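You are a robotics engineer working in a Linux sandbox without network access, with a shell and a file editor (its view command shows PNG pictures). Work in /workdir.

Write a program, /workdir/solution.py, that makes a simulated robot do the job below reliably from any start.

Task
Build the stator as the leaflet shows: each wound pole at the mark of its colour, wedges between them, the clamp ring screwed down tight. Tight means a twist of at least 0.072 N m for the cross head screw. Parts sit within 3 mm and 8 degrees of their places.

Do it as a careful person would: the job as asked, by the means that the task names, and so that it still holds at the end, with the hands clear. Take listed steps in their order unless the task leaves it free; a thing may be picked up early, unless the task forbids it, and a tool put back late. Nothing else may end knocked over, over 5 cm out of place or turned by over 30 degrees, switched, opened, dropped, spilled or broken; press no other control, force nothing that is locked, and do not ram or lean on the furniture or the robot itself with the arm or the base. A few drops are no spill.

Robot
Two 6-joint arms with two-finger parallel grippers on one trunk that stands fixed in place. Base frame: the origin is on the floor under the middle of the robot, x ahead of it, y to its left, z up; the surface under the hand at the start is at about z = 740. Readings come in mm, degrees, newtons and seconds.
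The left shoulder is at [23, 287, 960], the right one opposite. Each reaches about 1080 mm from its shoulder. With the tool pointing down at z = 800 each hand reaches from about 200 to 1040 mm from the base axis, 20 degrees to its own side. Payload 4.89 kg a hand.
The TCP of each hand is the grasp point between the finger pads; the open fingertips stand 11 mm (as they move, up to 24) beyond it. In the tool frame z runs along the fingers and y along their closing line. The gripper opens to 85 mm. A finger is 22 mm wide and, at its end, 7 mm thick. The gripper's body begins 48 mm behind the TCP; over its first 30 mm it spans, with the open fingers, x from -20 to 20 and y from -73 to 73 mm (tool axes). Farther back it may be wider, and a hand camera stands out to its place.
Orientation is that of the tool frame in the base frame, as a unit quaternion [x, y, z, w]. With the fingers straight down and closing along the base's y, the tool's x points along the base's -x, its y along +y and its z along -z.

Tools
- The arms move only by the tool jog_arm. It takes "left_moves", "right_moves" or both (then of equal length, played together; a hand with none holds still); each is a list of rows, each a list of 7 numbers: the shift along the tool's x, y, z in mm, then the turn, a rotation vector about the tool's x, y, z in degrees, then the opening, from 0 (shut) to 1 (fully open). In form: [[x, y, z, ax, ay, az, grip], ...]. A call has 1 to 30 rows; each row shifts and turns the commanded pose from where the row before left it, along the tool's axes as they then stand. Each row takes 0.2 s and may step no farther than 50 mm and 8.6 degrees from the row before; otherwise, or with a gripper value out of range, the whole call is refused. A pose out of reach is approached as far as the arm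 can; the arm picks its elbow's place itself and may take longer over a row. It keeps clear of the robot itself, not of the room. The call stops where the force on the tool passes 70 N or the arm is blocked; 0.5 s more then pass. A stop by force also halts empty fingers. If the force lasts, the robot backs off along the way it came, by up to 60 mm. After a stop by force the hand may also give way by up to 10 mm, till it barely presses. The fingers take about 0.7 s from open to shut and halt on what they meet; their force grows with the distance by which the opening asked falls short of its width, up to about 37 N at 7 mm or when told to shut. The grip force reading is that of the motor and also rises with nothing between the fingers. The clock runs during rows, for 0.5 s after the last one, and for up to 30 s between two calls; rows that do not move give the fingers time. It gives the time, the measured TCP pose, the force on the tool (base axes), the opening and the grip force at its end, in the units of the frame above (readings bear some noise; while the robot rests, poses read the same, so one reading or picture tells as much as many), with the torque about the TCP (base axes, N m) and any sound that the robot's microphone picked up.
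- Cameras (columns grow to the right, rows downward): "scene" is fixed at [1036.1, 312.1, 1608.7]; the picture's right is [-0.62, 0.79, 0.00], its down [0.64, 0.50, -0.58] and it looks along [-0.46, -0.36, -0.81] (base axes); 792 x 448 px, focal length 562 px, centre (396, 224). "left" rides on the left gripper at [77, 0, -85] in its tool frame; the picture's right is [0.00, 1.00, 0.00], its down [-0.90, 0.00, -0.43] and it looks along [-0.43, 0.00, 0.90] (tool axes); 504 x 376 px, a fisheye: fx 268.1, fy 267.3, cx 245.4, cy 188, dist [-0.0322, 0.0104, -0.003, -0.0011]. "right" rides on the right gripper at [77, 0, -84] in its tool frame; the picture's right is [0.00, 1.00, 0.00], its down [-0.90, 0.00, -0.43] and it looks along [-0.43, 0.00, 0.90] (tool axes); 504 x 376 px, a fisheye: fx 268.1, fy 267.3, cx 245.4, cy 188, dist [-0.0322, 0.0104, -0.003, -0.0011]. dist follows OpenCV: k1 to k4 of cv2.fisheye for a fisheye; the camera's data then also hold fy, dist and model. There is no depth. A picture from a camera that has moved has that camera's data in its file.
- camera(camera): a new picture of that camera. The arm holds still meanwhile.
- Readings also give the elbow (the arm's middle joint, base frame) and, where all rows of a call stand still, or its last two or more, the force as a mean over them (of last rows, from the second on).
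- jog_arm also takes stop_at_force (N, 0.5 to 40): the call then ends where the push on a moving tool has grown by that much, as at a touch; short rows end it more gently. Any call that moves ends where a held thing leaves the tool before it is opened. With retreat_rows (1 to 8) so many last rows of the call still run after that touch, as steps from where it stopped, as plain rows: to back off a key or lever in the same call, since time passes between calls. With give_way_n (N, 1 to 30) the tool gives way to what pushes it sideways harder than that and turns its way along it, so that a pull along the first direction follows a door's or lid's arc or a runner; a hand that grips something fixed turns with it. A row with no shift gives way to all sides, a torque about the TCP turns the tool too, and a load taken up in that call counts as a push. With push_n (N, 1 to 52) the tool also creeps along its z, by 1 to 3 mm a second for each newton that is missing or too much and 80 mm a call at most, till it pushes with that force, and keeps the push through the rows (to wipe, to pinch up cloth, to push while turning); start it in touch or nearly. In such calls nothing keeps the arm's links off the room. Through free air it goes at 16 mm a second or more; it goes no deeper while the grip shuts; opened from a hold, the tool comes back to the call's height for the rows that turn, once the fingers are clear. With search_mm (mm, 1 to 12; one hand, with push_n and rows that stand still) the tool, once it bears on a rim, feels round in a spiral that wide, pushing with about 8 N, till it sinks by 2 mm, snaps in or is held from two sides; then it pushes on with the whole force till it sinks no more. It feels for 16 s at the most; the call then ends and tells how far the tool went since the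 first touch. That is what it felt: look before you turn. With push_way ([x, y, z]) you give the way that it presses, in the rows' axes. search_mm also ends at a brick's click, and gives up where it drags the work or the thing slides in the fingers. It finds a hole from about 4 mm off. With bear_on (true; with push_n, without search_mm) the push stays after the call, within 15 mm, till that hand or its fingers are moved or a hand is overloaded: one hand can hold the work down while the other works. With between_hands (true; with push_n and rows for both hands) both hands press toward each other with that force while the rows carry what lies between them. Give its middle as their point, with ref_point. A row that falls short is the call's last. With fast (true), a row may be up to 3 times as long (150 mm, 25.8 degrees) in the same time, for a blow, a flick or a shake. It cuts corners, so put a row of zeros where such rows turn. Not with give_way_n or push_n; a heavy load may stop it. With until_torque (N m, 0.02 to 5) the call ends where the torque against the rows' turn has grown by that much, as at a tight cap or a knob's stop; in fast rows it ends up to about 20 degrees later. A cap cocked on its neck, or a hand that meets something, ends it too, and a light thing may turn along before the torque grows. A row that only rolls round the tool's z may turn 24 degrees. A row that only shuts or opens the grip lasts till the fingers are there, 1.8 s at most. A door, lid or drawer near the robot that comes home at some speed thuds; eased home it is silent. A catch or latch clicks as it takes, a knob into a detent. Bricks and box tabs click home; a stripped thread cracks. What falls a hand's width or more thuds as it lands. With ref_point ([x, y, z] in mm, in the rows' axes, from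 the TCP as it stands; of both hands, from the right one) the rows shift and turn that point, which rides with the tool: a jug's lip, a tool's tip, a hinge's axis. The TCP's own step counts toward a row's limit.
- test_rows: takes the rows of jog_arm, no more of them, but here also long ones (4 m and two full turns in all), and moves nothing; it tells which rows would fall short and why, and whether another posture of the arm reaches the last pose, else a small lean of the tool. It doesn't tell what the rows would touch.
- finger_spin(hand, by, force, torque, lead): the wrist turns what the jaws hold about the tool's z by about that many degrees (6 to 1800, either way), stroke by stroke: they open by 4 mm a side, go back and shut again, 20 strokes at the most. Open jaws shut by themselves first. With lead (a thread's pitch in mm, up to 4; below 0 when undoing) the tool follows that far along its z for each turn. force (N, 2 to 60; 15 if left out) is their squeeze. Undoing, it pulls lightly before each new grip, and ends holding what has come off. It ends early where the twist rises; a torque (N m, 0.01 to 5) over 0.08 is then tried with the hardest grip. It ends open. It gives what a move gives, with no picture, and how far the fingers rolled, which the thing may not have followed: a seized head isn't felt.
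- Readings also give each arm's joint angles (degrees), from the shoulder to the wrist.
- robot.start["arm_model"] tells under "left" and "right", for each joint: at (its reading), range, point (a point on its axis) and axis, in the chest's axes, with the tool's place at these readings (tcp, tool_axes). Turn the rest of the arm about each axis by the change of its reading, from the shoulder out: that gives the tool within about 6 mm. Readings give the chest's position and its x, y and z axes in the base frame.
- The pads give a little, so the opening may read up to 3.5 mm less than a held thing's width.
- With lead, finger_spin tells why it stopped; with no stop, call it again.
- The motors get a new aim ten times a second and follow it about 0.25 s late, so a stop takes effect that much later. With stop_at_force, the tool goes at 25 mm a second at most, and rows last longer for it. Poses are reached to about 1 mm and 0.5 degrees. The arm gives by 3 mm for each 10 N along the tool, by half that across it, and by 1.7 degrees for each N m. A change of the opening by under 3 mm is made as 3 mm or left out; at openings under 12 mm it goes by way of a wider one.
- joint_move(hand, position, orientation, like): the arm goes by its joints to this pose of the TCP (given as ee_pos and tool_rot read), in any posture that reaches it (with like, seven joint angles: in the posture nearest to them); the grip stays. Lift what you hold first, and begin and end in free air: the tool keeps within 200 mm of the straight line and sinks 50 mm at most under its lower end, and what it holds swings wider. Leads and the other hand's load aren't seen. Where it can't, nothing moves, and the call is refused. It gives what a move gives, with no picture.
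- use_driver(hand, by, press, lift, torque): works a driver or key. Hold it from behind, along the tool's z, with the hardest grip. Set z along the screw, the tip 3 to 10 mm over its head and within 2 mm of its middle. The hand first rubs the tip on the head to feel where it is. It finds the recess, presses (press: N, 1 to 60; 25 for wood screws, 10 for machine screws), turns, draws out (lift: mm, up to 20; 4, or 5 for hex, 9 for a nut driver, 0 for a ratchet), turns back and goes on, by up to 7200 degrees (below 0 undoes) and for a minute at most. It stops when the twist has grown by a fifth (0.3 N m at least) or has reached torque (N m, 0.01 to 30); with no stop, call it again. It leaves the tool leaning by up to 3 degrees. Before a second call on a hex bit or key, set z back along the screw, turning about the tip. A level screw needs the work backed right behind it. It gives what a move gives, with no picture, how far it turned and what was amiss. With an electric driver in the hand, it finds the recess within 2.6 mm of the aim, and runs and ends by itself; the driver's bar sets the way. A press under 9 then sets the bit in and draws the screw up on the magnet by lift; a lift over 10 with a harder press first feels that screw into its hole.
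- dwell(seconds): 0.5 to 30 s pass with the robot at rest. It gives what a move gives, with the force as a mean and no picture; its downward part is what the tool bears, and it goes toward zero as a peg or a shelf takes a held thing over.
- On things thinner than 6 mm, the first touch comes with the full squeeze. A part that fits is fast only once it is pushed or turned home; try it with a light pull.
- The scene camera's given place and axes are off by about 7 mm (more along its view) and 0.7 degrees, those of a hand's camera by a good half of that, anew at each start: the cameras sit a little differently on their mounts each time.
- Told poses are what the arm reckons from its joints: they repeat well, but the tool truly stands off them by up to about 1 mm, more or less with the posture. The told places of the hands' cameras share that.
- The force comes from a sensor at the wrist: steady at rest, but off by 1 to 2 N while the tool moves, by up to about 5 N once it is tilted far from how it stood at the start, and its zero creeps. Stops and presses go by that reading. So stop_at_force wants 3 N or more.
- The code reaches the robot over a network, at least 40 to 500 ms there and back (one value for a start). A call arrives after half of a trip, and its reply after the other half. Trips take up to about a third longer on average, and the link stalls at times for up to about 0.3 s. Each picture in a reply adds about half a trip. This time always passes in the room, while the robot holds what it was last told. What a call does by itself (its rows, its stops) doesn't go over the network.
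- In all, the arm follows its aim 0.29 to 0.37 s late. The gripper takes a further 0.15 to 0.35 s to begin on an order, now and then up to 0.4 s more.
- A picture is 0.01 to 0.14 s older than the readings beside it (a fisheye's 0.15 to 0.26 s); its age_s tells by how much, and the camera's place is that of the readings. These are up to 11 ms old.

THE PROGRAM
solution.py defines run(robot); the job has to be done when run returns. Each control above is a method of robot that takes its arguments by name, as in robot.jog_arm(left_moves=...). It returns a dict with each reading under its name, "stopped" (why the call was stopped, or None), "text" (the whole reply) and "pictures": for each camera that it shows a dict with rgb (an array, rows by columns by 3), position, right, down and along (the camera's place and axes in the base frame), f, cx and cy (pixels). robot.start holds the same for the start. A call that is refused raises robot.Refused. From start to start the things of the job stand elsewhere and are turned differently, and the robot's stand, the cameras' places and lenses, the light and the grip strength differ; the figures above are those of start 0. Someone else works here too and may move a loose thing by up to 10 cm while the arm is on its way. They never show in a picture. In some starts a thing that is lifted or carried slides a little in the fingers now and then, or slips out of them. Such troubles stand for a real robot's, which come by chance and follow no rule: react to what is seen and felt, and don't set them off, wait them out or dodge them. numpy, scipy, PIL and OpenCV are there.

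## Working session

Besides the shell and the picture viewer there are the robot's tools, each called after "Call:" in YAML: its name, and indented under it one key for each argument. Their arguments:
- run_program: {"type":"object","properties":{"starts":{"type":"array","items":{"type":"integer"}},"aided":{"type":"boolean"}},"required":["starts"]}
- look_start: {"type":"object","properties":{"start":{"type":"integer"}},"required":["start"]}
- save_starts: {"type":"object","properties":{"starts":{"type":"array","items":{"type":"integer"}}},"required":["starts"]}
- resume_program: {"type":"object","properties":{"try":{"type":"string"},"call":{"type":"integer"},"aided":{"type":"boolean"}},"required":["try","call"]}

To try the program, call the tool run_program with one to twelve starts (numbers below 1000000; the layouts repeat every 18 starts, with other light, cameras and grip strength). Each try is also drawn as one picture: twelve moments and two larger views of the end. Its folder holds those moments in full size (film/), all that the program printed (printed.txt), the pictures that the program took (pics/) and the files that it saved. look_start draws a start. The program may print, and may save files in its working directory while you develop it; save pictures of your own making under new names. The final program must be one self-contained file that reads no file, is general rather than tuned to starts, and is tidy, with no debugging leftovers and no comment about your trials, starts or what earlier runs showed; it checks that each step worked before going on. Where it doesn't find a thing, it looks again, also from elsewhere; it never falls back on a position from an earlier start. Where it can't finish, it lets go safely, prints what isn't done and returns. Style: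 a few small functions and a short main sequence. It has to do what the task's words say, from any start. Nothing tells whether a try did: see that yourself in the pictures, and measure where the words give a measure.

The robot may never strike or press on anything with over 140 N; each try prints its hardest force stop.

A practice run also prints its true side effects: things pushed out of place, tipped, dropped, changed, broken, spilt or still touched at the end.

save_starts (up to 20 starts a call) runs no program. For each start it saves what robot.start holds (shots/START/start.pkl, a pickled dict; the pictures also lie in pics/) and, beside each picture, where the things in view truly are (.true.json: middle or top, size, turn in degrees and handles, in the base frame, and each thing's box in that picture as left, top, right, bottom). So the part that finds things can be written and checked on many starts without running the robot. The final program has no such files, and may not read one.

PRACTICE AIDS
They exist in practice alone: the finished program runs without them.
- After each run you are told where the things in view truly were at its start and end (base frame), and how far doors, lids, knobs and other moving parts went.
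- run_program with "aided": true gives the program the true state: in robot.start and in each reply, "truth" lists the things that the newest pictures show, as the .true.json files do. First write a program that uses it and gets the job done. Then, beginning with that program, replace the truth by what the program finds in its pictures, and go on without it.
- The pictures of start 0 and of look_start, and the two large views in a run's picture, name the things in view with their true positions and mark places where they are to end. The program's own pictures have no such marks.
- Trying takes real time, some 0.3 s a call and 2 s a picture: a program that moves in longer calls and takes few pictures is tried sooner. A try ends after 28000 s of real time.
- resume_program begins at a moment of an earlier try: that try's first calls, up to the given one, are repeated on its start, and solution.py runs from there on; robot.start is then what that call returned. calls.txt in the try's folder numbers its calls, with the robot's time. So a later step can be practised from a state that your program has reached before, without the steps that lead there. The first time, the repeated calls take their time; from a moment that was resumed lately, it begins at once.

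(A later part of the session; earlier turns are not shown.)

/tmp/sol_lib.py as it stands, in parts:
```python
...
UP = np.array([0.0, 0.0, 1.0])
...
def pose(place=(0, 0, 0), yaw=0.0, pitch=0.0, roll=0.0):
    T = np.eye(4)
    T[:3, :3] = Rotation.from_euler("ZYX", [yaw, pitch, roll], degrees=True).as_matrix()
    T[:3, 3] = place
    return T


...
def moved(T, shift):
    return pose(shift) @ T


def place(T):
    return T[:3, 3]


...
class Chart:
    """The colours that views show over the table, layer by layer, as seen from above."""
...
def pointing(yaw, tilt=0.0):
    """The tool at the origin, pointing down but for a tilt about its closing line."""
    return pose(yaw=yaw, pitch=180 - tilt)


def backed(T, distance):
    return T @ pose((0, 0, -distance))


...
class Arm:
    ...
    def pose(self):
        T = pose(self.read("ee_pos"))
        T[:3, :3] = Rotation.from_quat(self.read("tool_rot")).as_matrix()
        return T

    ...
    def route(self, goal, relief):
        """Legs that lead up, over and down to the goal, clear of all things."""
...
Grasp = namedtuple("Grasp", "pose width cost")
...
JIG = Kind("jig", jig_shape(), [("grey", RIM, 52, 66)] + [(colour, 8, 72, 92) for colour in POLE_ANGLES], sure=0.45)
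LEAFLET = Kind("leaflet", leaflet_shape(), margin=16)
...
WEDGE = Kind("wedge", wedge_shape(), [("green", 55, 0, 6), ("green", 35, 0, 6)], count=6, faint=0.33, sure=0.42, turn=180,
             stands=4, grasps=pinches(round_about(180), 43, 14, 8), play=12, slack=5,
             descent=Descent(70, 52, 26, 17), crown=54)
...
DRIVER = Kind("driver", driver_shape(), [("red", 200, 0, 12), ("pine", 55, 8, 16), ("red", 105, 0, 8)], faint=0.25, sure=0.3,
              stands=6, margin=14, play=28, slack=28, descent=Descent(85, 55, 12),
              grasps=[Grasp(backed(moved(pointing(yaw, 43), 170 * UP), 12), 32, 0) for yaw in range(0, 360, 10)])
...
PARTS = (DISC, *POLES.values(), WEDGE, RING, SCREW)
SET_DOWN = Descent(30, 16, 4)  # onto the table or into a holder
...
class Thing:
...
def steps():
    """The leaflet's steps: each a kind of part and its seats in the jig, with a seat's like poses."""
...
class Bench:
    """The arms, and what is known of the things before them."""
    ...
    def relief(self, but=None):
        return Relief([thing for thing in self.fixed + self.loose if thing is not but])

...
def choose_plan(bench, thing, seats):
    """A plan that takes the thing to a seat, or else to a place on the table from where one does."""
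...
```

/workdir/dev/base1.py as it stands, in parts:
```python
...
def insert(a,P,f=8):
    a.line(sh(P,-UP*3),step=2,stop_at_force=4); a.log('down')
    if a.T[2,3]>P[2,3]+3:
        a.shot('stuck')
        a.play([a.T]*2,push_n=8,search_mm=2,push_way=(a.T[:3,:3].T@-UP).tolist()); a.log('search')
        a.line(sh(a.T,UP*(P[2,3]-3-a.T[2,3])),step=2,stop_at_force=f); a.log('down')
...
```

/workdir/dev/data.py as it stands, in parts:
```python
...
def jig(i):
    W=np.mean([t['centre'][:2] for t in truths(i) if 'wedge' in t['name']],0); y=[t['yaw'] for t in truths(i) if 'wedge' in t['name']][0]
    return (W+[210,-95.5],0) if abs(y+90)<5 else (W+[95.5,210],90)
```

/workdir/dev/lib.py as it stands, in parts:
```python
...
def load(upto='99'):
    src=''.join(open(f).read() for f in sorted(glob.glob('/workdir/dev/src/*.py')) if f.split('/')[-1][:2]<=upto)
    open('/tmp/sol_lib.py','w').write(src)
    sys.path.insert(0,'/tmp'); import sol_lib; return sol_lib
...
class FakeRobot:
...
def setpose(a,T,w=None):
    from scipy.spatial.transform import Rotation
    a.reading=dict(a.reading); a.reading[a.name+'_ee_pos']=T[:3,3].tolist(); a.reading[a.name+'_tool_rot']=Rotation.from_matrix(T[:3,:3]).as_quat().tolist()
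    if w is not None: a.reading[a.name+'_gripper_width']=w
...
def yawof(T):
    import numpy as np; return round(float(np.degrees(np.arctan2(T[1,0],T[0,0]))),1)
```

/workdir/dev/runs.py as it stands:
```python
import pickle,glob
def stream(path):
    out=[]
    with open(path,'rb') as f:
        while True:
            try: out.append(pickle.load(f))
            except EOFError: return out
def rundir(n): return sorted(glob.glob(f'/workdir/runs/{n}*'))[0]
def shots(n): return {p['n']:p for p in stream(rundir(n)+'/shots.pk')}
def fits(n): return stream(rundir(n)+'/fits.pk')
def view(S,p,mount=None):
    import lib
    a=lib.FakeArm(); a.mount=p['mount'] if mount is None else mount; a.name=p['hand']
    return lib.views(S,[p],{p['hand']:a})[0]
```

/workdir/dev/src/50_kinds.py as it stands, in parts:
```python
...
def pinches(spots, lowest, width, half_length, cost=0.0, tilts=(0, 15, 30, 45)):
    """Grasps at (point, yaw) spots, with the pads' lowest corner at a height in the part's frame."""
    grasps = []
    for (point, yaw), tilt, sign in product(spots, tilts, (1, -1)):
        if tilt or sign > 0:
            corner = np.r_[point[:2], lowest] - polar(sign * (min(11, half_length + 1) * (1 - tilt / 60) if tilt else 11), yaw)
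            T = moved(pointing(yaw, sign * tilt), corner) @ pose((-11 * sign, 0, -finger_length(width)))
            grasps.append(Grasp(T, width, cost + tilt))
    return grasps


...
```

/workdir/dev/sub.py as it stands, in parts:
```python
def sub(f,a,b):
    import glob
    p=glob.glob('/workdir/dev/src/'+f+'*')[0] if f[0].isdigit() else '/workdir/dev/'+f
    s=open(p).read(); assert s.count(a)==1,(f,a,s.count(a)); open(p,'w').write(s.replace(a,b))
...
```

```bash
cd /workdir/dev; cat /tmp/t5.py; cat /tmp/t4.py; cat data.py; OMP_NUM_THREADS=1 python3 /tmp/d2.py wedge,disc,ring
```

```text
import sys; sys.path.insert(0,'/workdir/dev')
from lib import *
S=load('90'); from sol_lib import *
import pickle
KN={k.name:k for k in PARTS}
def world(i):
    W=pickle.load(open(f'/tmp/world{i}.pkl','rb')); b=Bench(FakeRobot()); b.jig=W['jig']; b.driver=Thing(DRIVER,W['drv']); b.fixed=[Thing(JIG,b.jig),Thing(LEAFLET,W['leaf']),b.driver]
    b.loose=[Thing(KN[n],T) for n,T in W['loose']]; b.chart=Chart([]); b.chart.layers[0]=W['grid']
    for x in b.loose:
        if x.kind is WEDGE: x.pose=pose(place(x.pose),yawof(b.jig)-90)
    return b
if __name__=='__main__':
  for i in map(int,sys.argv[1:]):
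    b=world(i); out=[]; t=time.time(); rows=0
    for kind,seats in steps():
        seats=[[b.jig@T for T in s] for s in seats]
        while seats:
            th=[x for x in b.loose if x.kind is kind][0]
            p=choose_plan(b,th,sum(seats,[]))
            if p is None: out.append(f'{kind.name[:3]}:NONE{place(th.pose).round()}'); b.loose.remove(th); seats.pop(); continue
            k=[k for k,s in enumerate(seats) if any(T is p.goal for T in s)]
            a=p.arm; tag=''
            for o in b.arms:
                if o is not a: setpose(o,moved(pointing(0),(350,-400*o.side,1150)))
            try:
                a.load=np.zeros((0,3)); setpose(a,a.pose,p.grasp.width+kind.play); G=backed(th.pose@p.grasp.pose,50); r=a.route(G,b.relief()); rows+=sum(map(len,r))
                setpose(a,moved(th.pose@p.grasp.pose,25*UP),p.grasp.width); a.load=apply(inv(p.grasp.pose),kind.shape.points)
                G=moved(p.goal@p.grasp.pose,UP*(kind.entry if k else 25)); r=a.route(G,b.relief(but=th)); rows+=sum(map(len,r)); setpose(a,G)
                hi=max(T[2,3] for l in r for T in l)-G[2,3]; tag=f'^{hi:.0f}' if hi>12 else ''
            except Failure as e: tag='!ROUTE'
            out.append(f'{kind.name[:3]}:{a.name[0]}{p.grasp.cost:.0f}{"" if k else "S"}{tag}'); th.pose=p.goal
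            if k: seats.pop(k[0]); b.loose.remove(th); b.fixed.append(th)
    print(i,' '.join(out),rows,f'{time.time()-t:.0f}s',flush=True)
import sys; sys.path.insert(0,'/workdir/dev')
from lib import *
S=load('60'); from sol_lib import *
import pickle
for i in map(int,sys.argv[1:]):
    t=time.time(); b=Bench(FakeRobot()); V=bviews(S,b,survey(i)); ok=b.find_fixtures(V); t1=time.time(); b.take_stock(V)
    L=b.fixed[1].pose; tl=[x for x in truths(i) if 'leaflet' in x['name']]
    print(i,ok,'leaf',apply(L,(0,-96,0))[:2].round(),yawof(L),tl and (tl[0]['centre'][:2],tl[0]['yaw']),'drv',place(b.driver.pose).round(),[sum(x.kind is k for x in b.loose) for k in PARTS],'screws',[place(x.pose)[:2].round().tolist() for x in b.loose if x.kind is SCREW],round(t1-t),round(time.time()-t1),flush=True)
    pickle.dump(dict(jig=b.jig,leaf=L,drv=b.driver.pose,loose=[(x.kind.name,x.pose) for x in b.loose],grid=b.chart.layer(0),mounts=[a.mount for a in b.arms]),open(f'/tmp/world{i}.pkl','wb'))
import glob,pickle,json,numpy as np
def survey(i):
    d=glob.glob(f'/workdir/runs/01[89]_start{i}')[0]
    return pickle.load(open(d+'/shots.pkl','rb'))
def truths(i):
    T={}
    for s in survey(i):
        for t in s['truth'] or []: T[(t['name'],tuple(np.round(np.array(t['centre'])/12)))]=t
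    for f in glob.glob(f'/workdir/shots/{i}/pics/*.true.json'):
        d=json.load(open(f)); d=d if isinstance(d,list) else d.get('things',d)
        for t in d: T[(t['name'],tuple(np.round(np.array(t['centre'])/12)))]=t
    L=[]
    for t in T.values():
        if not any(t['name']==u['name'] and np.linalg.norm(np.subtract(t['centre'],u['centre']))<15 for u in L): L.append(t)
    return L
def jig(i):
    W=np.mean([t['centre'][:2] for t in truths(i) if 'wedge' in t['name']],0); y=[t['yaw'] for t in truths(i) if 'wedge' in t['name']][0]
    return (W+[210,-95.5],0) if abs(y+90)<5 else (W+[95.5,210],90)
6_start2 13 disc view 68 s 0.67 0.67   near [-1.4 -1.6] slide [ 0.  -2.3] | true tilt 1 dz -1.3 ex [-1.3  0.1 -1.6] len [197, 197]
6_start2 15 disc view 39 s 0.76 0.74   near [-0.4  1.1] slide [ 0.2 -0.4] | true tilt 0 dz -0.4 ex [0.1 0.5 0.1] len [208, 208]
6_start5 13 disc view 40 s 0.68 0.64   near [-0.9 -0.2] slide [ 0.1 -1.6] | true tilt 0 dz -0.0 ex [2.1 3.  2.1] len [215, 214]
6_start5 51 wedge view 39 s 0.58 0.58   near [-0.4 -0.9] slide [-0.5 -0. ] | true tilt 1 dz -0.6 ex [0.8 1.3 0.8] len [59, 59]
6_start5 54 wedge view 39 s 0.63 0.60   near [-0.9 -0.2] slide [-1.   0.3] | true tilt 1 dz 0.3 ex [1.2 2.  1.3] len [60, 58]
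6_start5 58 wedge view 40 s 0.63 0.63   near [-1.1 -0.3] slide [-1.4  0.1] | true tilt 0 dz -0.8 ex [0.8 1.9 0.8] len [59, 58]
6_start5 61 wedge view 39 s 0.66 0.67   near [-0.   0.5] slide [-0.2 -0.8] | true tilt 0 dz 0.3 ex [1.5 1.5 1.2] len [67, 66]
6_start5 64 wedge view 40 s 0.61 0.64 * near [-2.  0.] slide [-2.7  1.4] | true tilt 0 dz -0.6 ex [0.7 2.7 1.2] len [76, 75]
6_start5 67 wedge view 40 s 0.60 0.61   near [ 0.1 -1.1] slide [0.1 0. ] | true tilt 1 dz -0.2 ex [1.6 1.4 1.6] len [63, 64]
6_start5 70 clamp  view 49 s 0.67 0.62   near [-1.5 -0.8] slide [-0.4 -2.5] | true tilt 0 dz -1.5 ex [1.7 3.2 1.4] len [303, 299]
7_start0 13 disc view 39 s 0.70 0.71   near [-0.1 -0.7] slide [ 0.4 -0.4] | true tilt 0 dz -1.1 ex [1.  1.1 0.9] len [216, 216]
7_start10 13 disc view 36 s 0.69 0.71   near [-0.4  0.2] slide [ 0.4 -0.9] | true tilt 0 dz -0.8 ex [0.5 0.9 0.4] len [220, 221]
7_start10 36 wedge view 36 s 0.60 0.60   near [ 0.8 -1.1] slide [ 1.  -0.4] | true tilt 1 dz -0.3 ex [1.1 0.3 0.9] len [57, 57]
7_start10 39 wedge view 36 s 0.61 0.61   near [ 2.1 -1.3] slide [2.8 0.4] | true tilt 1 dz 0.6 ex [ 0.3 -1.8  0.5] len [55, 58]
7_start10 42 wedge view 36 s 0.62 0.64 * near [-0.4 -0.3] slide [-0.4  1.6] | true tilt 1 dz -0.4 ex [0.6 1.  1.2] len [58, 58]
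7_start10 45 wedge view 36 s 0.58 0.57   near [ 2.  -0.2] slide [ 3.1 -0.9] | true tilt 1 dz -0.2 ex [ 1.  -1.   0.7] len [56, 57]
7_start10 48 wedge view 36 s 0.67 0.69   near [ 0.1 -1.6] slide [-0.1 -0.6] | true tilt 0 dz 0.2 ex [-0.4 -0.5 -0.6] len [58, 57]
7_start10 51 wedge view 36 s 0.55 0.54   near [2.  0.3] slide [2.4 0.1] | true tilt 1 dz -0.4 ex [ 0.9 -1.1  1. ] len [66, 68]
7_start10 54 clamp  view 46 s 0.68 0.70   near [-0.6  0.7] slide [ 0.8 -2.2] | true tilt 0 dz -0.3 ex [8.4 9.1 8.2] len [292, 290]
7_start11 14 disc view 57 s 0.72 0.78 * near [ 0.9 -0.7] slide [1.1 0.1] | true tilt 0 dz -0.6 ex [-1.2 -2.1 -1.2] len [217, 219]
7_start11 16 disc view 37 s 0.68 0.78 * near [ 0.1 -0.5] slide [ 1.3 -0. ] | true tilt 0 dz 0.3 ex [-1.7 -1.8 -1.7] len [228, 230]
7_start12 13 disc view 37 s 0.71 0.78 * near [ 0.2 -1.2] slide [ 0.8 -0.4] | true tilt 0 dz 0.2 ex [1.2 1.  1.2] len [202, 202]
7_start12 44 wedge view 37 s 0.61 0.61   near [-0.1  0. ] slide [-0.1  0.3] | true tilt 0 dz 0.0 ex [-1.4 -1.2 -1.3] len [64, 55]
7_start12 47 wedge view 37 s 0.69 0.71   near [-0.6  0.5] slide [-0.9  0.3] | true tilt 0 dz -0.4 ex [-1.  -0.3 -0.9] len [63, 62]
7_start12 50 wedge view 37 s 0.67 0.66   near [-1.4 -1. ] slide [-1.1  1.2] | true tilt 1 dz -0.5 ex [-2.  -0.6 -1.6] len [60, 55]
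7_start12 53 wedge view 38 s 0.61 0.63   near [-1.1  0.1] slide [-1.7  1.7] | true tilt 1 dz -0.6 ex [-0.8  0.2 -0.3] len [71, 71]
7_start12 56 wedge view 37 s 0.62 0.63   near [-0.7 -0.9] slide [-1.2  1.3] | true tilt 0 dz -0.5 ex [-0.9 -0.2 -0.5] len [55, 55]
7_start12 59 wedge view 37 s 0.62 0.58   near [ 2.6 -0.1] slide [ 3.6 -1. ] | true tilt 1 dz 0.5 ex [ 0.8 -1.9  0.4] len [71, 72]
7_start12 62 clamp  view 47 s 0.65 0.61   near [ 0.9 -0.6] slide [1.1 0.3] | true tilt 0 dz -1.9 ex [15.9 14.9 15.9] len [275, 276]
7_start13 13 disc view 37 s 0.63 0.61   near [-0.7  0.7] slide [ 0.5 -1. ] | true tilt 0 dz -0.5 ex [-0.3  0.4 -0.4] len [217, 215]
7_start13 36 wedge view 36 s 0.58 0.58   near [0.1 0.2] slide [ 0.1 -0.4] | true tilt 1 dz 0.2 ex [0.9 0.8 0.8] len [58, 59]
7_start13 39 wedge view 36 s 0.60 0.61   near [ 0.5 -0.2] slide [ 0.5 -0.3] | true tilt 1 dz 0.5 ex [0.7 0.2 0.6] len [69, 69]
7_start13 42 wedge view 36 s 0.63 0.62   near [-0.1 -0.1] slide [-0.1 -0.5] | true tilt 0 dz 0.2 ex [0.7 0.8 0.5] len [57, 57]
7_start13 45 wedge view 36 s 0.57 0.55   near [ 1.  -0.3] slide [ 0.5 -1.2] | true tilt 1 dz 0.3 ex [ 0.5 -0.5  0.1] len [56, 55]
7_start13 48 wedge view 37 s 0.58 0.57   near [0.7 0.6] slide [0.5 0.7] | true tilt 0 dz -0.2 ex [ 0.5 -0.1  0.8] len [64, 65]
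7_start13 54 wedge view 37 s 0.59 0.57   near [-1.7  0.1] slide [-1.6  0.9] | true tilt 0 dz -0.5 ex [-0.   1.7  0.3] len [62, 57]
7_start13 57 clamp  view 46 s 0.64 0.59   near [-1.2  1.3] slide [-0.  -2.8] | true tilt 0 dz -0.0 ex [15.7 16.9 15.4] len [291, 286]
7_start14 13 disc view 36 s 0.76 0.84 * near [ 0.3 -1.2] slide [1.2 0.1] | true tilt 0 dz -0.0 ex [ 0.1 -0.2  0.1] len [213, 214]
7_start14 51 wedge view 35 s 0.61 0.66 * near [ 0.5 -0.1] slide [0.6 0.9] | true tilt 0 dz -0.3 ex [-0.8 -1.3 -0.5] len [57, 58]
7_start14 54 wedge view 36 s 0.64 0.67 * near [-1.1  0.4] slide [-1.2  1.1] | true tilt 0 dz -0.3 ex [-0.5  0.6 -0.1] len [66, 66]
7_start14 57 wedge view 35 s 0.62 0.61   near [ 1.1 -0.1] slide [1.4 0.3] | true tilt 0 dz -0.2 ex [-0.6 -1.7 -0.5] len [56, 57]
7_start14 60 wedge view 35 s 0.62 0.65 * near [-0.8  0.2] slide [-0.5  0.9] | true tilt 0 dz -0.2 ex [-0.2  0.6  0.1] len [73, 74]
7_start14 66 wedge view 35 s 0.58 0.61 * near [-0.1 -0.9] slide [-0.3  1.7] | true tilt 0 dz 0.7 ex [-1.1 -1.  -0.5] len [55, 56]
7_start14 69 wedge view 35 s 0.59 0.60   near [1.9 0.3] slide [ 2.5 -0.5] | true tilt 1 dz -0.0 ex [ 0.4 -1.5  0.2] len [55, 56]
7_start14 72 clamp  view 25 s 0.55 0.67 * near [0.1 0.1] slide [-5.5  1. ] | true tilt 3 dz -9.1 ex [0.4 0.3 0.5] len [272, 264]
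7_start15 13 disc view 38 s 0.82 0.84 * near [-0.1 -0.8] slide [0.5 0.2] | true tilt 0 dz -0.7 ex [-0.3 -0.2 -0.3] len [225, 225]
7_start15 113 wedge view 38 s 0.63 0.67 * near [ 0.6 -0.3] slide [0.6 0.7] | true tilt 1 dz -0.6 ex [-0.7 -1.3 -0.5] len [59, 60]
7_start15 116 wedge view 38 s 0.63 0.66 * near [-0.1  0.3] slide [-0.1  1. ] | true tilt 0 dz 0.0 ex [-1.3 -1.1 -0.9] len [70, 71]
7_start15 119 wedge view 38 s 0.66 0.69 * near [ 0.3 -0.8] slide [0.3 0.9] | true tilt 1 dz -0.1 ex [-1.3 -1.6 -1. ] len [61, 61]
7_start15 122 wedge view 38 s 0.64 0.67 * near [-1.1 -0. ] slide [-1.7  1.7] | true tilt 0 dz -0.2 ex [-1.3 -0.2 -0.7] len [78, 78]
7_start15 125 wedge view 38 s 0.65 0.69 * near [-0.1 -1.2] slide [-0.2  1.3] | true tilt 0 dz 0.6 ex [-1.7 -1.6 -1.2] len [61, 61]
7_start15 128 wedge view 38 s 0.61 0.56   near [ 2.3 -0.1] slide [ 3.  -0.6] | true tilt 1 dz -0.5 ex [ 0.3 -2.   0.1] len [78, 79]
7_start15 131 clamp  view 27 s 0.64 0.70 * near [-0.6  1.6] slide [2.1 0. ] | true tilt 0 dz -0.4 ex [-0.5  0.1 -0.5] len [284, 287]
7_start3 13 disc view 38 s 0.70 0.76 * near [ 0.2 -0.9] slide [ 1.  -0.6] | true tilt 0 dz 0.5 ex [1.5 1.3 1.5] len [213, 215]
7_start3 36 wedge view 38 s 0.60 0.60   near [-0.1 -1.3] slide [-0.1 -0.4] | true tilt 1 dz -0.3 ex [-0.4 -0.3 -0.5] len [65, 65]
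7_start3 39 wedge view 38 s 0.56 0.58   near [ 0.3 -0. ] slide [ 0.4 -0.9] | true tilt 2 dz -0.0 ex [0.8 0.5 0.5] len [60, 59]
7_start3 42 wedge view 38 s 0.64 0.64   near [-0.8  1.1] slide [-1.   0.5] | true tilt 1 dz -0.1 ex [-1.2 -0.4 -1. ] len [64, 64]
7_start3 45 wedge view 38 s 0.61 0.61   near [-0.7  0.7] slide [-0.9 -0. ] | true tilt 1 dz 0.1 ex [-0.5  0.2 -0.5] len [64, 65]
7_start3 48 wedge view 38 s 0.58 0.60 * near [-1.  -0.9] slide [-1.2  1.2] | true tilt 1 dz 0.5 ex [0.1 1.1 0.5] len [58, 59]
7_start3 51 wedge view 38 s 0.57 0.56   near [ 1.5 -0.4] slide [2.  0.1] | true tilt 1 dz -0.1 ex [ 1.  -0.5  1. ] len [67, 67]
7_start3 54 clamp  view 27 s 0.64 0.62   near [-1.  1.] slide [1.9 0.3] | true tilt 0 dz -0.3 ex [-0.4  0.6 -0.4] len [282, 283]
7_start6 13 disc view 46 s 0.69 0.66   near [-0.6  1.5] slide [-0.2 -0.9] | true tilt 1 dz -0.5 ex [0.1 0.7 0.1] len [211, 210]
7_start6 15 disc view 36 s 0.69 0.72 * near [-0.  -0.4] slide [ 0.7 -0.5] | true tilt 0 dz 0.4 ex [-0.4 -0.4 -0.4] len [214, 215]
7_start6 46 wedge view 36 s 0.59 0.58   near [-1.3 -0.3] slide [-2.   1.5] | true tilt 1 dz -1.2 ex [-1.3  0.  -0.8] len [61, 57]
7_start6 49 wedge view 36 s 0.57 0.58   near [0.5 0.4] slide [ 0.3 -0.8] | true tilt 1 dz 0.2 ex [-0.1 -0.7 -0.4] len [66, 66]
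7_start6 52 wedge view 36 s 0.60 0.60   near [ 1.1 -0.9] slide [ 1.4 -1.1] | true tilt 0 dz -0.2 ex [ 0.1 -1.  -0.3] len [61, 62]
7_start6 55 wedge view 35 s 0.55 0.58 * near [-0.7 -1. ] slide [-1.3  1.6] | true tilt 1 dz -0.4 ex [-0.5  0.1 -0. ] len [62, 63]
7_start6 58 wedge view 50 s 0.59 0.61 * near [-1.8 -0.7] slide [-0.7  2. ] | true tilt 0 dz -0.1 ex [-0.5  1.3  0.3] len [74, 73]
7_start6 61 wedge view 20 s 0.56 0.57   near [-1.1 -0.8] slide [-3.   0.8] | true tilt 0 dz -1.8 ex [-0.6  0.5 -0.3] len [44, 43]
7_start6 64 clamp  view 45 s 0.71 0.73   near [ 0.1 -1.6] slide [ 0.4 -0.8] | true tilt 0 dz -0.8 ex [8.4 8.4 8.4] len [290, 290]
7_start8 13 disc view 47 s 0.67 0.68   near [-0.2 -0.5] slide [-0.2 -0.9] | true tilt 0 dz -0.4 ex [1.4 1.7 1.4] len [224, 222]
7_start8 15 disc view 37 s 0.76 0.80 * near [0.3 0.1] slide [0.8 0. ] | true tilt 1 dz -0.2 ex [-1.  -1.3 -1. ] len [213, 214]
7_start9 13 disc view 45 s 0.69 0.77 * near [ 1.  -0.8] slide [1.8 0.2] | true tilt 0 dz -0.5 ex [-0.3 -1.3 -0.3] len [213, 216]
7_start9 15 disc view 38 s 0.81 0.82   near [-0.1 -0.2] slide [ 0.3 -0.4] | true tilt 0 dz -1.2 ex [1.1 1.2 1.1] len [231, 231]
7_start9 64 wedge view 37 s 0.61 0.62   near [-0.5 -0.2] slide [-0.7 -0.6] | true tilt 1 dz -1.1 ex [1.2 1.7 1. ] len [60, 59]
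7_start9 67 wedge view 37 s 0.63 0.63   near [-0.1 -0.8] slide [0.1 0.2] | true tilt 0 dz -0.7 ex [0.4 0.5 0.5] len [59, 59]
7_start9 70 wedge view 37 s 0.64 0.67 * near [-2.2 -0.1] slide [-3.1  0.8] | true tilt 0 dz -1.8 ex [-0.4  1.8 -0.1] len [77, 75]
7_start9 74 wedge view 37 s 0.59 0.60   near [-0.4 -1.3] slide [-0.6  0.3] | true tilt 0 dz -3.1 ex [-0.2  0.2 -0.1] len [59, 59]
7_start9 79 wedge view 22 s 0.57 0.58   near [-0.1 -0.8] slide [-0.2  0.1] | true tilt 0 dz -1.6 ex [-0.3 -0.3 -0.3] len [54, 54]
7_start9 82 wedge view 52 s 0.50 0.68 * near [-1.1 -0.2] slide [-3.5  2. ] | true tilt 0 dz -2.1 ex [-0.5  0.6  0.2] len [78, 79]
7_start9 85 clamp  view 47 s 0.63 0.71 * near [0.5 1.3] slide [ 2.3 -1.1] | true tilt 0 dz -0.3 ex [-5.1 -5.5 -5.2] len [295, 296]
```

```bash
cd /workdir/dev; ls /tmp/world*.pkl | wc -l; cat > /tmp/t5.py <<'E'
import sys; sys.path.insert(0,'/workdir/dev')
from lib import *
S=load('90'); from sol_lib import *
import pickle
KN={k.name:k for k in PARTS}
def world(i):
    W=pickle.load(open(f'/tmp/world{i}.pkl','rb')); b=Bench(FakeRobot()); b.jig=W['jig']; b.driver=Thing(DRIVER,W['drv']); b.fixed=[Thing(JIG,b.jig),Thing(LEAFLET,W['leaf']),b.driver]
    b.loose=[Thing(KN[n],T) for n,T in W['loose']]; b.chart=Chart([]); b.chart.layers[0]=W['grid']
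    for x in b.loose:
        if x.kind is WEDGE: x.pose=pose(place(x.pose),yawof(b.jig)-90)
    return b
def dry(b,kind,seats,out):
    seats=[[b.jig@T for T in s] for s in seats]; n=0
    while seats and n<9:
        n+=1
        th=[x for x in b.loose if x.kind is kind][0]
        p=choose_plan(b,th,sum(seats,[]))
        if p is None: out.append(f'{kind.name[:3]}:NONE{place(th.pose).round()}'); b.loose.remove(th); seats.pop(); continue
        k=[k for k,s in enumerate(seats) if any(T is p.goal for T in s)]
        a=p.arm; tag=''
        for o in b.arms:
            if o is not a: setpose(o,moved(pointing(0),(350,-400*o.side,1150)))
        try:
            a.thing=None; setpose(a,a.pose,p.grasp.width+kind.play); G=backed(th.pose@p.grasp.pose,50); r=a.route(G,b.relief())
            setpose(a,moved(th.pose@p.grasp.pose,25*UP),p.grasp.width); a.thing,a.held=th,inv(p.grasp.pose)
            G=moved(p.goal@p.grasp.pose,UP*(kind.descent if k else SET_DOWN).entry); r=a.route(G,b.relief(but=th)); setpose(a,G)
        except Failure as e: tag='!ROUTE'
        a.thing=None
        g=p.grasp.pose; tilt=np.degrees(np.arccos(-g[2,2]))*np.sign(-g[2,0])
        out.append(f'{kind.name[:3]}:{a.name[0]}{tilt:.0f}{"" if k else "S"}{tag}'.replace(':r0','').replace(':l0','').replace(':r-0','').replace(':l-0','')); th.pose=p.goal
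        if k: seats.pop(k[0]); b.loose.remove(th); b.fixed.append(th)
if __name__=='__main__':
  for i in map(int,sys.argv[1:]):
    b=world(i); out=[]; t=time.time()
    for kind,seats in steps(): dry(b,kind,seats,out)
    print(i,' '.join(out),f'{time.time()-t:.0f}s',flush=True)
E
export OMP_NUM_THREADS=1; python3 /tmp/t5.py 0 1 2 3 4 5 6 7 8 9 10 11 12 13 14 15 16 17
```

```text
18
0 dis red red yel yel blu:r15 blu:r-15 wed wed wed wed wed wed cla:r10 scr scr scr 1s
1 dis red red yel yel blu:l15 blu:l-45S blu wed wed wed wed wed wed cla:r10 scr scr scr 1s
2 dis:l30S dis red:r15 red yel yel:r15 blu:l-15 blu:l-30 wed wed wed wed wed:r15 wed:r-15 cla:r10 scr scr scr:r15 1s
3 dis red red yel yel blu:r15 blu wed wed wed wed wed wed cla:r-10 scr scr scr 1s
4 dis:l20S dis red red yel yel:r15 blu:l15S blu blu:l30 wed wed wed wed wed:r15 wed:r-15 cla:r10 scr scr scr:r15 2s
5 dis red red yel:r15 yel:r30 blu:l30 blu:r45S blu wed wed wed wed wed wed cla:r10 scr scr scr 1s
6 dis:l10 red red yel yel:r15 blu:l15 blu:l30 wed wed wed wed wed:r15 wed:r-15 cla:r-10 scr scr scr:r15 1s
7 dis red red yel yel blu:r30S blu blu:l45S blu wed wed wed wed wed wed cla:r10 scr scr scr 2s
8 dis:l10S dis red red yel yel:r15 blu:l15 blu:l30 wed wed wed wed wed:r15 wed:r-15 cla:r-10 scr scr scr:r-15 2s
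9 dis:l10 red:l15 red yel yel blu:r-15 blu:l30 wed wed wed wed wed:r-15 wed:r15 cla:r10 scr scr scr:r15 1s
10 dis red red yel yel:r15 blu blu:l30 wed wed wed wed wed wed cla:r10 scr scr scr 1s
11 dis:l10 red red yel yel:l15 blu blu:l15 wed wed wed:r15 wed wed:l-30 wed:l-30 cla:r10 scr scr scr:l23 2s
12 dis red red yel yel blu blu:r55S blu wed wed wed wed wed wed cla:r10 scr scr scr 2s
13 dis red red yel yel blu blu:r55S blu wed wed wed wed wed wed cla:r10 scr scr scr 2s
14 dis red red yel yel blu:l30 blu:r55S blu wed wed wed wed wed wed cla:r10 scr scr scr 2s
15 dis red red yel yel blu:r30 blu:r-30 wed wed wed wed wed wed cla:r-10 scr scr scr 1s
16 dis red red yel yel blu:r15 blu:r-30 wed wed wed wed wed wed cla:r-10 scr scr scr 1s
17 dis red red yel:r15 yel blu:r30 blu:r30 wed wed wed wed wed wed cla:r10 scr scr scr 1s
```

```bash
cd /workdir/dev; cat sub.py; python3 - <<'E'
import sys; sys.path.insert(0,'/workdir/dev')
from sub import *
sub('50','''    """Grasps at (point, yaw) spots, with the pads' lowest corner at a height in the part's frame."""''','''    """Grasps at (point, yaw) spots, with the pads' lowest corner at a height in the part's frame.

    A tilt that puts the camera over a narrow part hides its sides, and so costs more.
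    """''')
sub('50','grasps.append(Grasp(T, width, cost + tilt))','grasps.append(Grasp(T, width, cost + tilt + (40 if sign < 0 and half_length < 10 else 0)))')
E
export OMP_NUM_THREADS=1; python3 /tmp/t5.py 0 1 2 3 4 5 6 7 8 9 10 11 12 13 14 15 16 17
```

```text
def sub(f,a,b):
    import glob
    p=glob.glob('/workdir/dev/src/'+f+'*')[0] if f[0].isdigit() else '/workdir/dev/'+f
    s=open(p).read(); assert s.count(a)==1,(f,a,s.count(a)); open(p,'w').write(s.replace(a,b))
def between(f,a,b,new):
    """replace from the start of a up to (not including) b; b None = to the end"""
    import glob
    p=glob.glob('/workdir/dev/src/'+f+'*')[0] if f[0].isdigit() else '/workdir/dev/'+f
    s=open(p).read(); assert s.count(a)==1,(f,a,s.count(a)); i=s.index(a); j=len(s) if b is None else s.index(b,i+1)
    open(p,'w').write(s[:i]+new+s[j:])
0 dis red red yel yel blu:r15 blu:r15 wed wed wed wed wed wed cla:r10 scr scr scr 1s
1 dis red red yel yel blu:l15 blu:l45S blu wed wed wed wed wed wed cla:r10 scr scr scr 1s
2 dis:l30S dis red:r15 red yel yel:r15 blu:l15 blu:l30 wed wed wed wed wed:r15 wed:r15 cla:r10 scr scr scr:r15 1s
3 dis red red yel yel blu:r15 blu wed wed wed wed wed wed cla:r-10 scr scr scr 1s
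4 dis:l20S dis red red yel yel:r15 blu:l15S blu blu:l30 wed wed wed wed wed:r15 wed:r15 cla:r10 scr scr scr:r15 2s
5 dis red red yel:r15 yel:r30 blu:l30 blu:r45S blu wed wed wed wed wed wed cla:r10 scr scr scr 2s
6 dis:l10 red red yel yel:r15 blu:l15 blu:l30 wed wed wed wed wed:r15 wed:r15 cla:r10 scr scr scr:r15 1s
7 dis red red yel yel blu:r30S blu blu:l45S blu wed wed wed wed wed wed cla:r10 scr scr scr 2s
8 dis:l10S dis red red yel yel:r15 blu:l15 blu:l30 wed wed wed wed wed:r15 wed:r15 cla:r10 scr scr scr:r15 2s
9 dis:l10 red:l15 red yel yel blu:r15 blu:l30 wed wed wed wed wed:r15 wed:r15 cla:r10 scr scr scr:r15 1s
10 dis red red yel yel:r15 blu blu:l30 wed wed wed wed wed wed cla:r10 scr scr scr 1s
11 dis:l10 red red yel yel:l15 blu blu:l15 wed wed wed:r15 wed wed:l30 wed:l30 cla:r10 scr scr scr:l23 1s
12 dis red red yel yel blu blu:r55S blu wed wed wed wed wed wed cla:r10 scr scr scr 2s
13 dis red red yel yel blu blu:r55S blu wed wed wed wed wed wed cla:r10 scr scr scr 1s
14 dis red red yel yel blu:l30 blu:r55S blu wed wed wed wed wed wed cla:r10 scr scr scr 1s
15 dis red red yel yel blu:r30 blu:r30S blu wed wed wed wed wed wed cla:r-10 scr scr scr 1s
16 dis red red yel yel blu:r15 blu:r30S blu wed wed wed wed wed wed cla:r10 scr scr scr 2s
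17 dis red red yel:r15 yel blu:r30 blu:r30 wed wed wed wed wed wed cla:r10 scr scr scr 1s
```

```bash
cd /workdir/runs; grep -B14 -A3 'did not get round' 027_start12/log.txt | cut -c1-260; echo; grep -B14 -A3 'did not get round' 027_start14/log.txt | cut -c1-260; echo;  grep -B8 -A1 'not where' 027_start15/log.txt | cut -c1-260; grep -E 'PLAN red' 027_start15/log.txt
```

```text
[150 294s] STATE blue pole
[150 294s] PLAN blue pole [966.0, -118.0, 740.0] ('right', 125, [576.0, -261.0, 740.0], [20.0, 742.0, 809.0, -43.0, -38.0, -33.0])
[151 297s]   mv approach/fingers r 1  [681.0, -149.6, 870.3] F [0.2, -0.2, -0.2] Mz -0.02 w 34.5  
[152 300s]   mv approach/travel r 11  [917.6, -90.5, 870.3] F [3.6, -3.1, -1.6] Mz 0.05 w 34.5  
[153 301s]   mv approach/travel r 1  [917.6, -92.1, 837.6] F [4.2, -2.6, -1.8] Mz -0.04 w 34.5  
[154 301s] FIT bring/approach blue pole pic [31] 0.25->0.52 d [-3.0, -1.0, 0.0, 0.0, 0.0, -0.8] at [963.5, -119.2, 740.0] -89 | true blue woun d[0.5, -0.4, -1.5] yaw -88.0 tilt 0 z [740.0, 797.0]
[154 301s] PLAN blue pole [963.0, -119.0, 740.0] ('right', 125, [576.0, -261.0, 740.0], [20.0, 740.0, 809.0, -43.0, -39.0, -34.0])
[155 304s]   mv bring/take r 1  [933.2, -102.3, 823.0] F [3.7, -3.4, -2.0] Mz 0.04 w 34.5  
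[156 307s]   mv bring/take r 9 {'stop_at_force': 5} [950.4, -111.7, 809.3] F [3.6, -2.8, -1.9] Mz -0.02 w 34.5  
[157 308s]   mv take/settle r 1  [951.3, -112.7, 809.2] F [3.5, -3.1, -1.8] Mz 0.03 w 34.5  
[158 309s]   mv take/settle r 1  [951.2, -112.6, 809.1] F [3.3, -2.9, -1.9] Mz 0.03 w 34.5  
[159 311s]   mv take/fingers r 1  [950.5, -111.7, 809.8] F [2.9, -1.5, 0.6] Mz -0.02 w 12.0  
[160 312s]   mv take/fingers r 1  [950.7, -112.0, 808.9] F [4.1, -3.3, -2.0] Mz 0.02 w 34.5  
[161 314s]   mv bring/take r 2  [915.1, -92.7, 837.6] F [4.5, -3.3, -1.9] Mz -0.02 w 34.5  
[161 314s] FAILURE the fingers did not get round the blue pole
[162 315s]   mv park/travel r 3  [915.2, -92.1, 929.9] F [3.8, -2.9, -1.9] Mz -0.04 w 34.5  
[163 320s]   mv park/travel r 21  [350.4, -400.3, 1148.9] F [0.6, -0.3, -0.3] Mz -0.01 w 34.5  
[164 322s]   mv survey/fingers l 1  [352.3, 400.9, 1150.6] F [0.5, 0.1, -0.2] Mz 0.0 w 0.0  

[130 290s]   mv attempt/bring r 2  [895.0, -159.1, 930.6] F [0.2, -0.2, -0.7] Mz -0.01 w 0.0  
[131 290s] NOTE landed [895.0, -158.9, 890.6] [([893.0, -161.0, 768.0], -118.0, 0, [740.0, 797.0])]
[131 290s] STATE blue pole
[131 290s] PLAN blue pole [1051.0, -137.0, 740.0] ('right', 115, [625.0, -311.0, 740.0], [13.0, 790.0, 811.0, -42.0, -18.0, -19.0])
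[132 292s]   mv approach/fingers r 1  [894.9, -159.1, 930.6] F [0.1, -0.1, -0.5] Mz 0.0 w 34.0  
[133 295s]   mv approach/travel r 7  [1004.7, -126.2, 930.7] F [-1.7, 1.8, 1.2] Mz -0.17 w 34.0  
[134 297s]   mv approach/travel r 2  [1004.5, -126.0, 846.5] F [-1.7, 1.8, 1.9] Mz -0.18 w 34.0  
[135 297s] FIT bring/approach blue pole pic [32] 0.52->0.58 d [-0.5, -0.3, 0.0, 0.0, 0.0, -2.4] at [1050.1, -137.1, 740.0] -76 | true blue woun d[0.6, -1.6, -1.5] yaw -76.0 tilt 0 z [740.0, 797.0]
[135 297s] PLAN blue pole [1050.0, -137.0, 740.0] ('right', 115, [625.0, -311.0, 740.0], [13.0, 794.0, 811.0, -41.0, -20.0, -21.0])
[136 299s]   mv bring/take r 1  [1021.4, -129.2, 828.7] F [-1.2, 1.4, 1.0] Mz -0.13 w 34.0  
[137 302s]   mv bring/take r 9 {'stop_at_force': 5} [1039.2, -133.8, 810.2] F [-1.2, 1.9, 1.7] Mz -0.19 w 34.0  
[138 304s]   mv take/fingers r 1  [1039.2, -133.9, 810.7] F [-1.1, 1.8, 2.8] Mz -0.18 w 12.0  
[139 306s]   mv take/fingers r 1  [1039.0, -133.9, 810.3] F [-1.3, 1.6, 1.3] Mz -0.15 w 34.4  
[140 308s]   mv bring/take r 3  [1004.4, -123.8, 846.2] F [-1.0, 1.5, 0.9] Mz -0.17 w 34.4  
[140 308s] FAILURE the fingers did not get round the blue pole
[141 310s]   mv park/travel r 3  [965.7, -134.3, 929.5] F [-1.2, 1.5, 0.7] Mz -0.15 w 34.4  
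[142 315s]   mv park/travel r 20  [349.7, -397.3, 1151.1] F [0.5, 0.0, -0.1] Mz -0.01 w 34.4  
[143 320s]   mv survey/travel l 18  [869.6, 99.1, 1079.0] F [0.4, -0.2, -1.7] Mz 0.02 w 0.0  

[54 112s] FIT bring/is_seated  pic [14] 0.72->0.82 d [-0.3, 0.6, 0.0, 0.0, 0.0, -0.0] at [660.1, -163.6, 748.0] 0 | true insulatin d[-0.1, -0.4, 0.0] yaw 164.0 tilt 0 z [748.0, 766.0]
[54 112s] FIT bring/is_seated  pic [14] 0.47->0.69 d [0.0, 0.0, -11.5, 0.0, 0.0, -0.0] at [660.4, -164.2, 750.5] 0 | true insulatin d[-0.4, 0.2, -2.5] yaw 164.0 tilt 0 z [748.0, 766.0]
[54 112s] STATE red pole
[54 112s] PLAN red pole [817.0, -114.0, 740.0] ('right', 0, [702.0, -164.0, 750.0], [13.0, 705.0, 810.0, -0.0, 0.0, 59.0])
[55 114s]   mv approach/fingers r 1  [659.3, -164.7, 825.4] F [0.2, -0.3, 0.1] Mz -0.01 w 27.6  
[56 116s]   mv approach/travel r 1  [658.9, -164.8, 860.1] F [0.0, 0.4, -0.1] Mz 0.0 w 27.6  
[57 118s]   mv approach/travel r 6  [817.3, -113.0, 861.1] F [0.1, -0.2, 0.5] Mz 0.01 w 27.6  
[58 118s] FIT bring/approach red pole pic [15] -0.03->0.12 d [3.3, 12.9, 0.0, 0.0, 0.0, -72.4] at [819.9, -101.3, 740.0] -90 
[58 118s] FAILURE the red pole is not where it was
[59 120s]   mv park/travel r 2  [817.0, -113.5, 930.1] F [-0.2, 0.1, 0.2] Mz -0.01 w 27.6  
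[54 112s] PLAN red pole [817.0, -114.0, 740.0] ('right', 0, [702.0, -164.0, 750.0], [13.0, 705.0, 810.0, -0.0, 0.0, 59.0])
[75 148s] PLAN red pole [807.0, -30.0, 740.0] ('right', 0, [620.0, -164.0, 750.0], [18.0, 732.0, 810.0, -0.0, 0.0, 4.0])
[79 161s] PLAN red pole [806.0, -31.0, 740.0] ('right', 0, [620.0, -164.0, 750.0], [18.0, 730.0, 810.0, -0.0, 0.0, 4.0])
[95 189s] PLAN red pole [804.0, -209.0, 740.0] ('right', 0, [702.0, -164.0, 750.0], [6.0, 662.0, 810.0, 0.0, -0.0, -111.0])
[99 198s] PLAN red pole [803.0, -209.0, 740.0] ('right', 0, [702.0, -164.0, 750.0], [6.0, 661.0, 810.0, 0.0, -0.0, -113.0])
```

```bash
cd /workdir/dev; grep -nE 'PLAN|FAIL|SLID|sightings.*red|approach.*red pole' ../runs/026_start2/log.txt | cut -c1-200 | tail -32; python3 - <<'E'
import sys; sys.path.insert(0,'/workdir/dev')
import runs,cv2,numpy as np
sh=runs.shots('026_start2')
print([(n,p['tag'],p['call']) for n,p in sh.items() if n>=19])
ims=[sh[n]['rgb'] for n in sorted(sh) if n>=19][:9]
ims+=[ims[0]*0]*(9-len(ims))
cv2.imwrite('/tmp/o.png',np.vstack([np.hstack(ims[i:i+3]) for i in (0,3,6)])[...,::-1])
E
```

```text
165:[110 231s] PLAN red pole [836.0, 116.0, 740.0] ('left', 15, [864.0, -49.0, 750.0], [-8.0, 726.0, 813.0, 4.0, -15.0, -104.0])
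170:[115 241s] SLID red pole set_in/travel tool [30.2, -45.3, 86.8] base [-39.2, 22.2, -92.0] tilt 1 -> 90 at [798.0, 137.0, 756.0] w 0.0
172:[115 241s] FAILURE the left arm was stopped on its way
173:[116 242s] SLID red pole survey/travel tool [10.2, -0.1, 36.6] base [0.3, 0.3, -38.0] tilt 90 -> 90 at [798.0, 137.0, 756.0] w 0.0
175:[117 246s] SLID red pole survey/travel tool [37.6, -59.1, 146.2] base [2.0, -59.1, -150.9] tilt 90 -> 90 at [798.0, 137.0, 756.0] w 0.0
177:[119 248s] SLID red pole survey/travel tool [-233.2, 0.3, 12.1] base [233.2, 0.3, -11.2] tilt 90 -> 90 at [798.0, 137.0, 756.0] w 0.0
179:[121 251s] SLID red pole survey/travel tool [-222.5, -0.9, 0.8] base [222.5, -0.9, -0.8] tilt 90 -> 90 at [798.0, 137.0, 756.0] w 0.0
181:[123 254s] SLID red pole park/travel tool [-80.2, -158.7, 66.4] base [79.8, -158.7, -66.9] tilt 90 -> 90 at [798.0, 137.0, 756.0] w 0.0
188:[131 267s] FIT take_stock/sightings red pole pic [22, 23] 0.15->0.33 d [14.2, -7.4, 0.0, 0.0, 0.0, 60.3] at [788.2, 140.6, 740.0] 60 
189:[131 267s] FIT take_stock/sightings red pole pic [22, 25] 0.05->0.09 d [-2.8, -8.9, 0.0, 0.0, 0.0, 0.9] at [979.2, 175.1, 740.0] 1 
190:[131 267s] FIT take_stock/sightings red pole pic [22, 25] 0.13->0.19 d [-1.3, 8.8, 0.0, 0.0, 0.0, 177.2] at [1096.7, 176.8, 740.0] 177 
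191:[131 267s] FIT take_stock/sightings red pole pic [22, 23] 0.13->0.36 d [-3.0, 11.0, 0.0, 0.0, 0.0, 60.9] at [791.0, 139.0, 740.0] 61 
192:[131 267s] FIT take_stock/sightings red pole pic [22, 23] 0.11->0.16 d [-3.2, 6.8, 0.0, -0.0, -0.0, -175.4] at [850.8, 374.8, 740.0] -175 
217:[131 267s] PLAN red pole [788.0, 141.0, 740.0] ('left', 15, [864.0, -49.0, 750.0], [-9.0, 606.0, 813.0, -14.0, -5.0, -20.0])
221:[135 283s] FIT bring/approach red pole pic [28] 0.30->0.32 d [-0.5, 0.7, 0.0, 0.0, 0.0, 3.1] at [787.8, 141.3, 740.0] 63 | true red wound d[9.6, -5.5, -13.5] yaw 152.0 tilt 90 z [740.0, 772.0]
222:[135 283s] FAILURE the red pole is not where it was
233:[151 310s] FIT take_stock/sightings red pole pic [30, 32] 0.17->0.21 d [-1.0, -9.8, 0.0, 0.0, 0.0, 13.0] at [777.0, 126.2, 740.0] 13 
234:[151 310s] FIT take_stock/sightings red pole pic [29, 32] 0.06->0.27 d [4.8, 7.6, 0.0, 0.0, 0.0, 64.5] at [806.8, 127.6, 740.0] 65 
235:[151 310s] FIT take_stock/sightings red pole pic [29, 32] 0.08->0.18 d [9.4, -7.3, 0.0, -0.0, -0.0, -155.7] at [1063.4, 264.7, 740.0] -156 
236:[151 310s] FIT take_stock/sightings red pole pic [29, 32] 0.08->0.14 d [-6.5, -2.2, 0.0, -0.0, -0.0, -145.4] at [1059.5, 293.8, 740.0] -145 
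237:[151 310s] FIT take_stock/sightings red pole pic [29, 30] 0.09->0.24 d [1.1, 14.4, 0.0, 0.0, 0.0, 6.2] at [815.1, 238.4, 740.0] 6 
261:[151 310s] PLAN red pole [807.0, 128.0, 740.0] ('left', 15, [864.0, -49.0, 750.0], [-11.0, 628.0, 813.0, -15.0, -4.0, -14.0])
265:[155 326s] FIT bring/approach red pole pic [35] 0.14->0.35 d [9.3, -2.8, 0.0, 0.0, 0.0, 85.1] at [816.1, 124.9, 740.0] 150 
266:[155 326s] FAILURE the red pole is not where it was
277:[171 354s] FIT take_stock/sightings red pole pic [36, 37] 0.18->0.32 d [13.6, -4.2, 0.0, -0.0, -0.0, -118.8] at [791.6, 139.8, 740.0] -119 
278:[171 354s] FIT take_stock/sightings red pole pic [36, 39] 0.08->0.18 d [1.1, 8.3, 0.0, -0.0, -0.0, -165.9] at [1063.1, 228.3, 740.0] -166 
279:[171 354s] FIT take_stock/sightings red pole pic [36, 39] 0.07->0.17 d [-6.2, -11.5, 0.0, -0.0, -0.0, -176.2] at [1083.8, 208.5, 740.0] -176 
280:[171 354s] FIT take_stock/sightings red pole pic [36, 37] 0.07->0.33 d [5.0, 10.2, 0.0, -0.0, -0.0, -113.4] at [803.0, 134.2, 740.0] -113 
281:[171 354s] FIT take_stock/sightings red pole pic [36, 39] 0.08->0.14 d [-8.2, -1.2, 0.0, 0.0, 0.0, -6.6] at [957.8, 206.8, 740.0] -7 
307:[171 354s] PLAN red pole [792.0, 140.0, 740.0] ('left', 15, [864.0, -49.0, 750.0], [-12.0, 741.0, 813.0, 14.0, 4.0, -16.0])
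311:[175 370s] FIT bring/approach red pole pic [42] 0.24->0.32 d [9.6, -6.3, 0.0, -0.0, -0.0, -179.1] at [801.3, 133.5, 740.0] 62 | true red wound d[-3.9, 2.3, -13.5] yaw 152.0 tilt 90 z [740.0, 772.0
312:[175 370s] FAILURE the red pole is not where it was
[(19, 'see_held/see_held', 96), (20, 'bring/is_seated', 104), (21, 'bring/approach', 110), (22, 'attempt/survey', 118), (23, 'attempt/survey', 120), (24, 'attempt/survey', 122), (25, 'attempt/survey', 126), (26, 'attempt/survey', 128), (27, 'attempt/survey', 130), (28, 'bring/approach', 135), (29, 'attempt/survey', 139), (30, 'attempt/survey', 141), (31, 'attempt/survey', 143), (32, 'attempt/survey', 146), (33, 'attempt/survey', 148), (34, 'attempt/survey', 150), (35, 'bring/approach', 155), (36, 'attempt/survey', 159), (37, 'attempt/survey', 161), (38, 'attempt/survey', 163), (39, 'attempt/survey', 166), (40, 'attempt/survey', 168), (41, 'attempt/survey', 170), (42, 'bring/approach', 175)]
```

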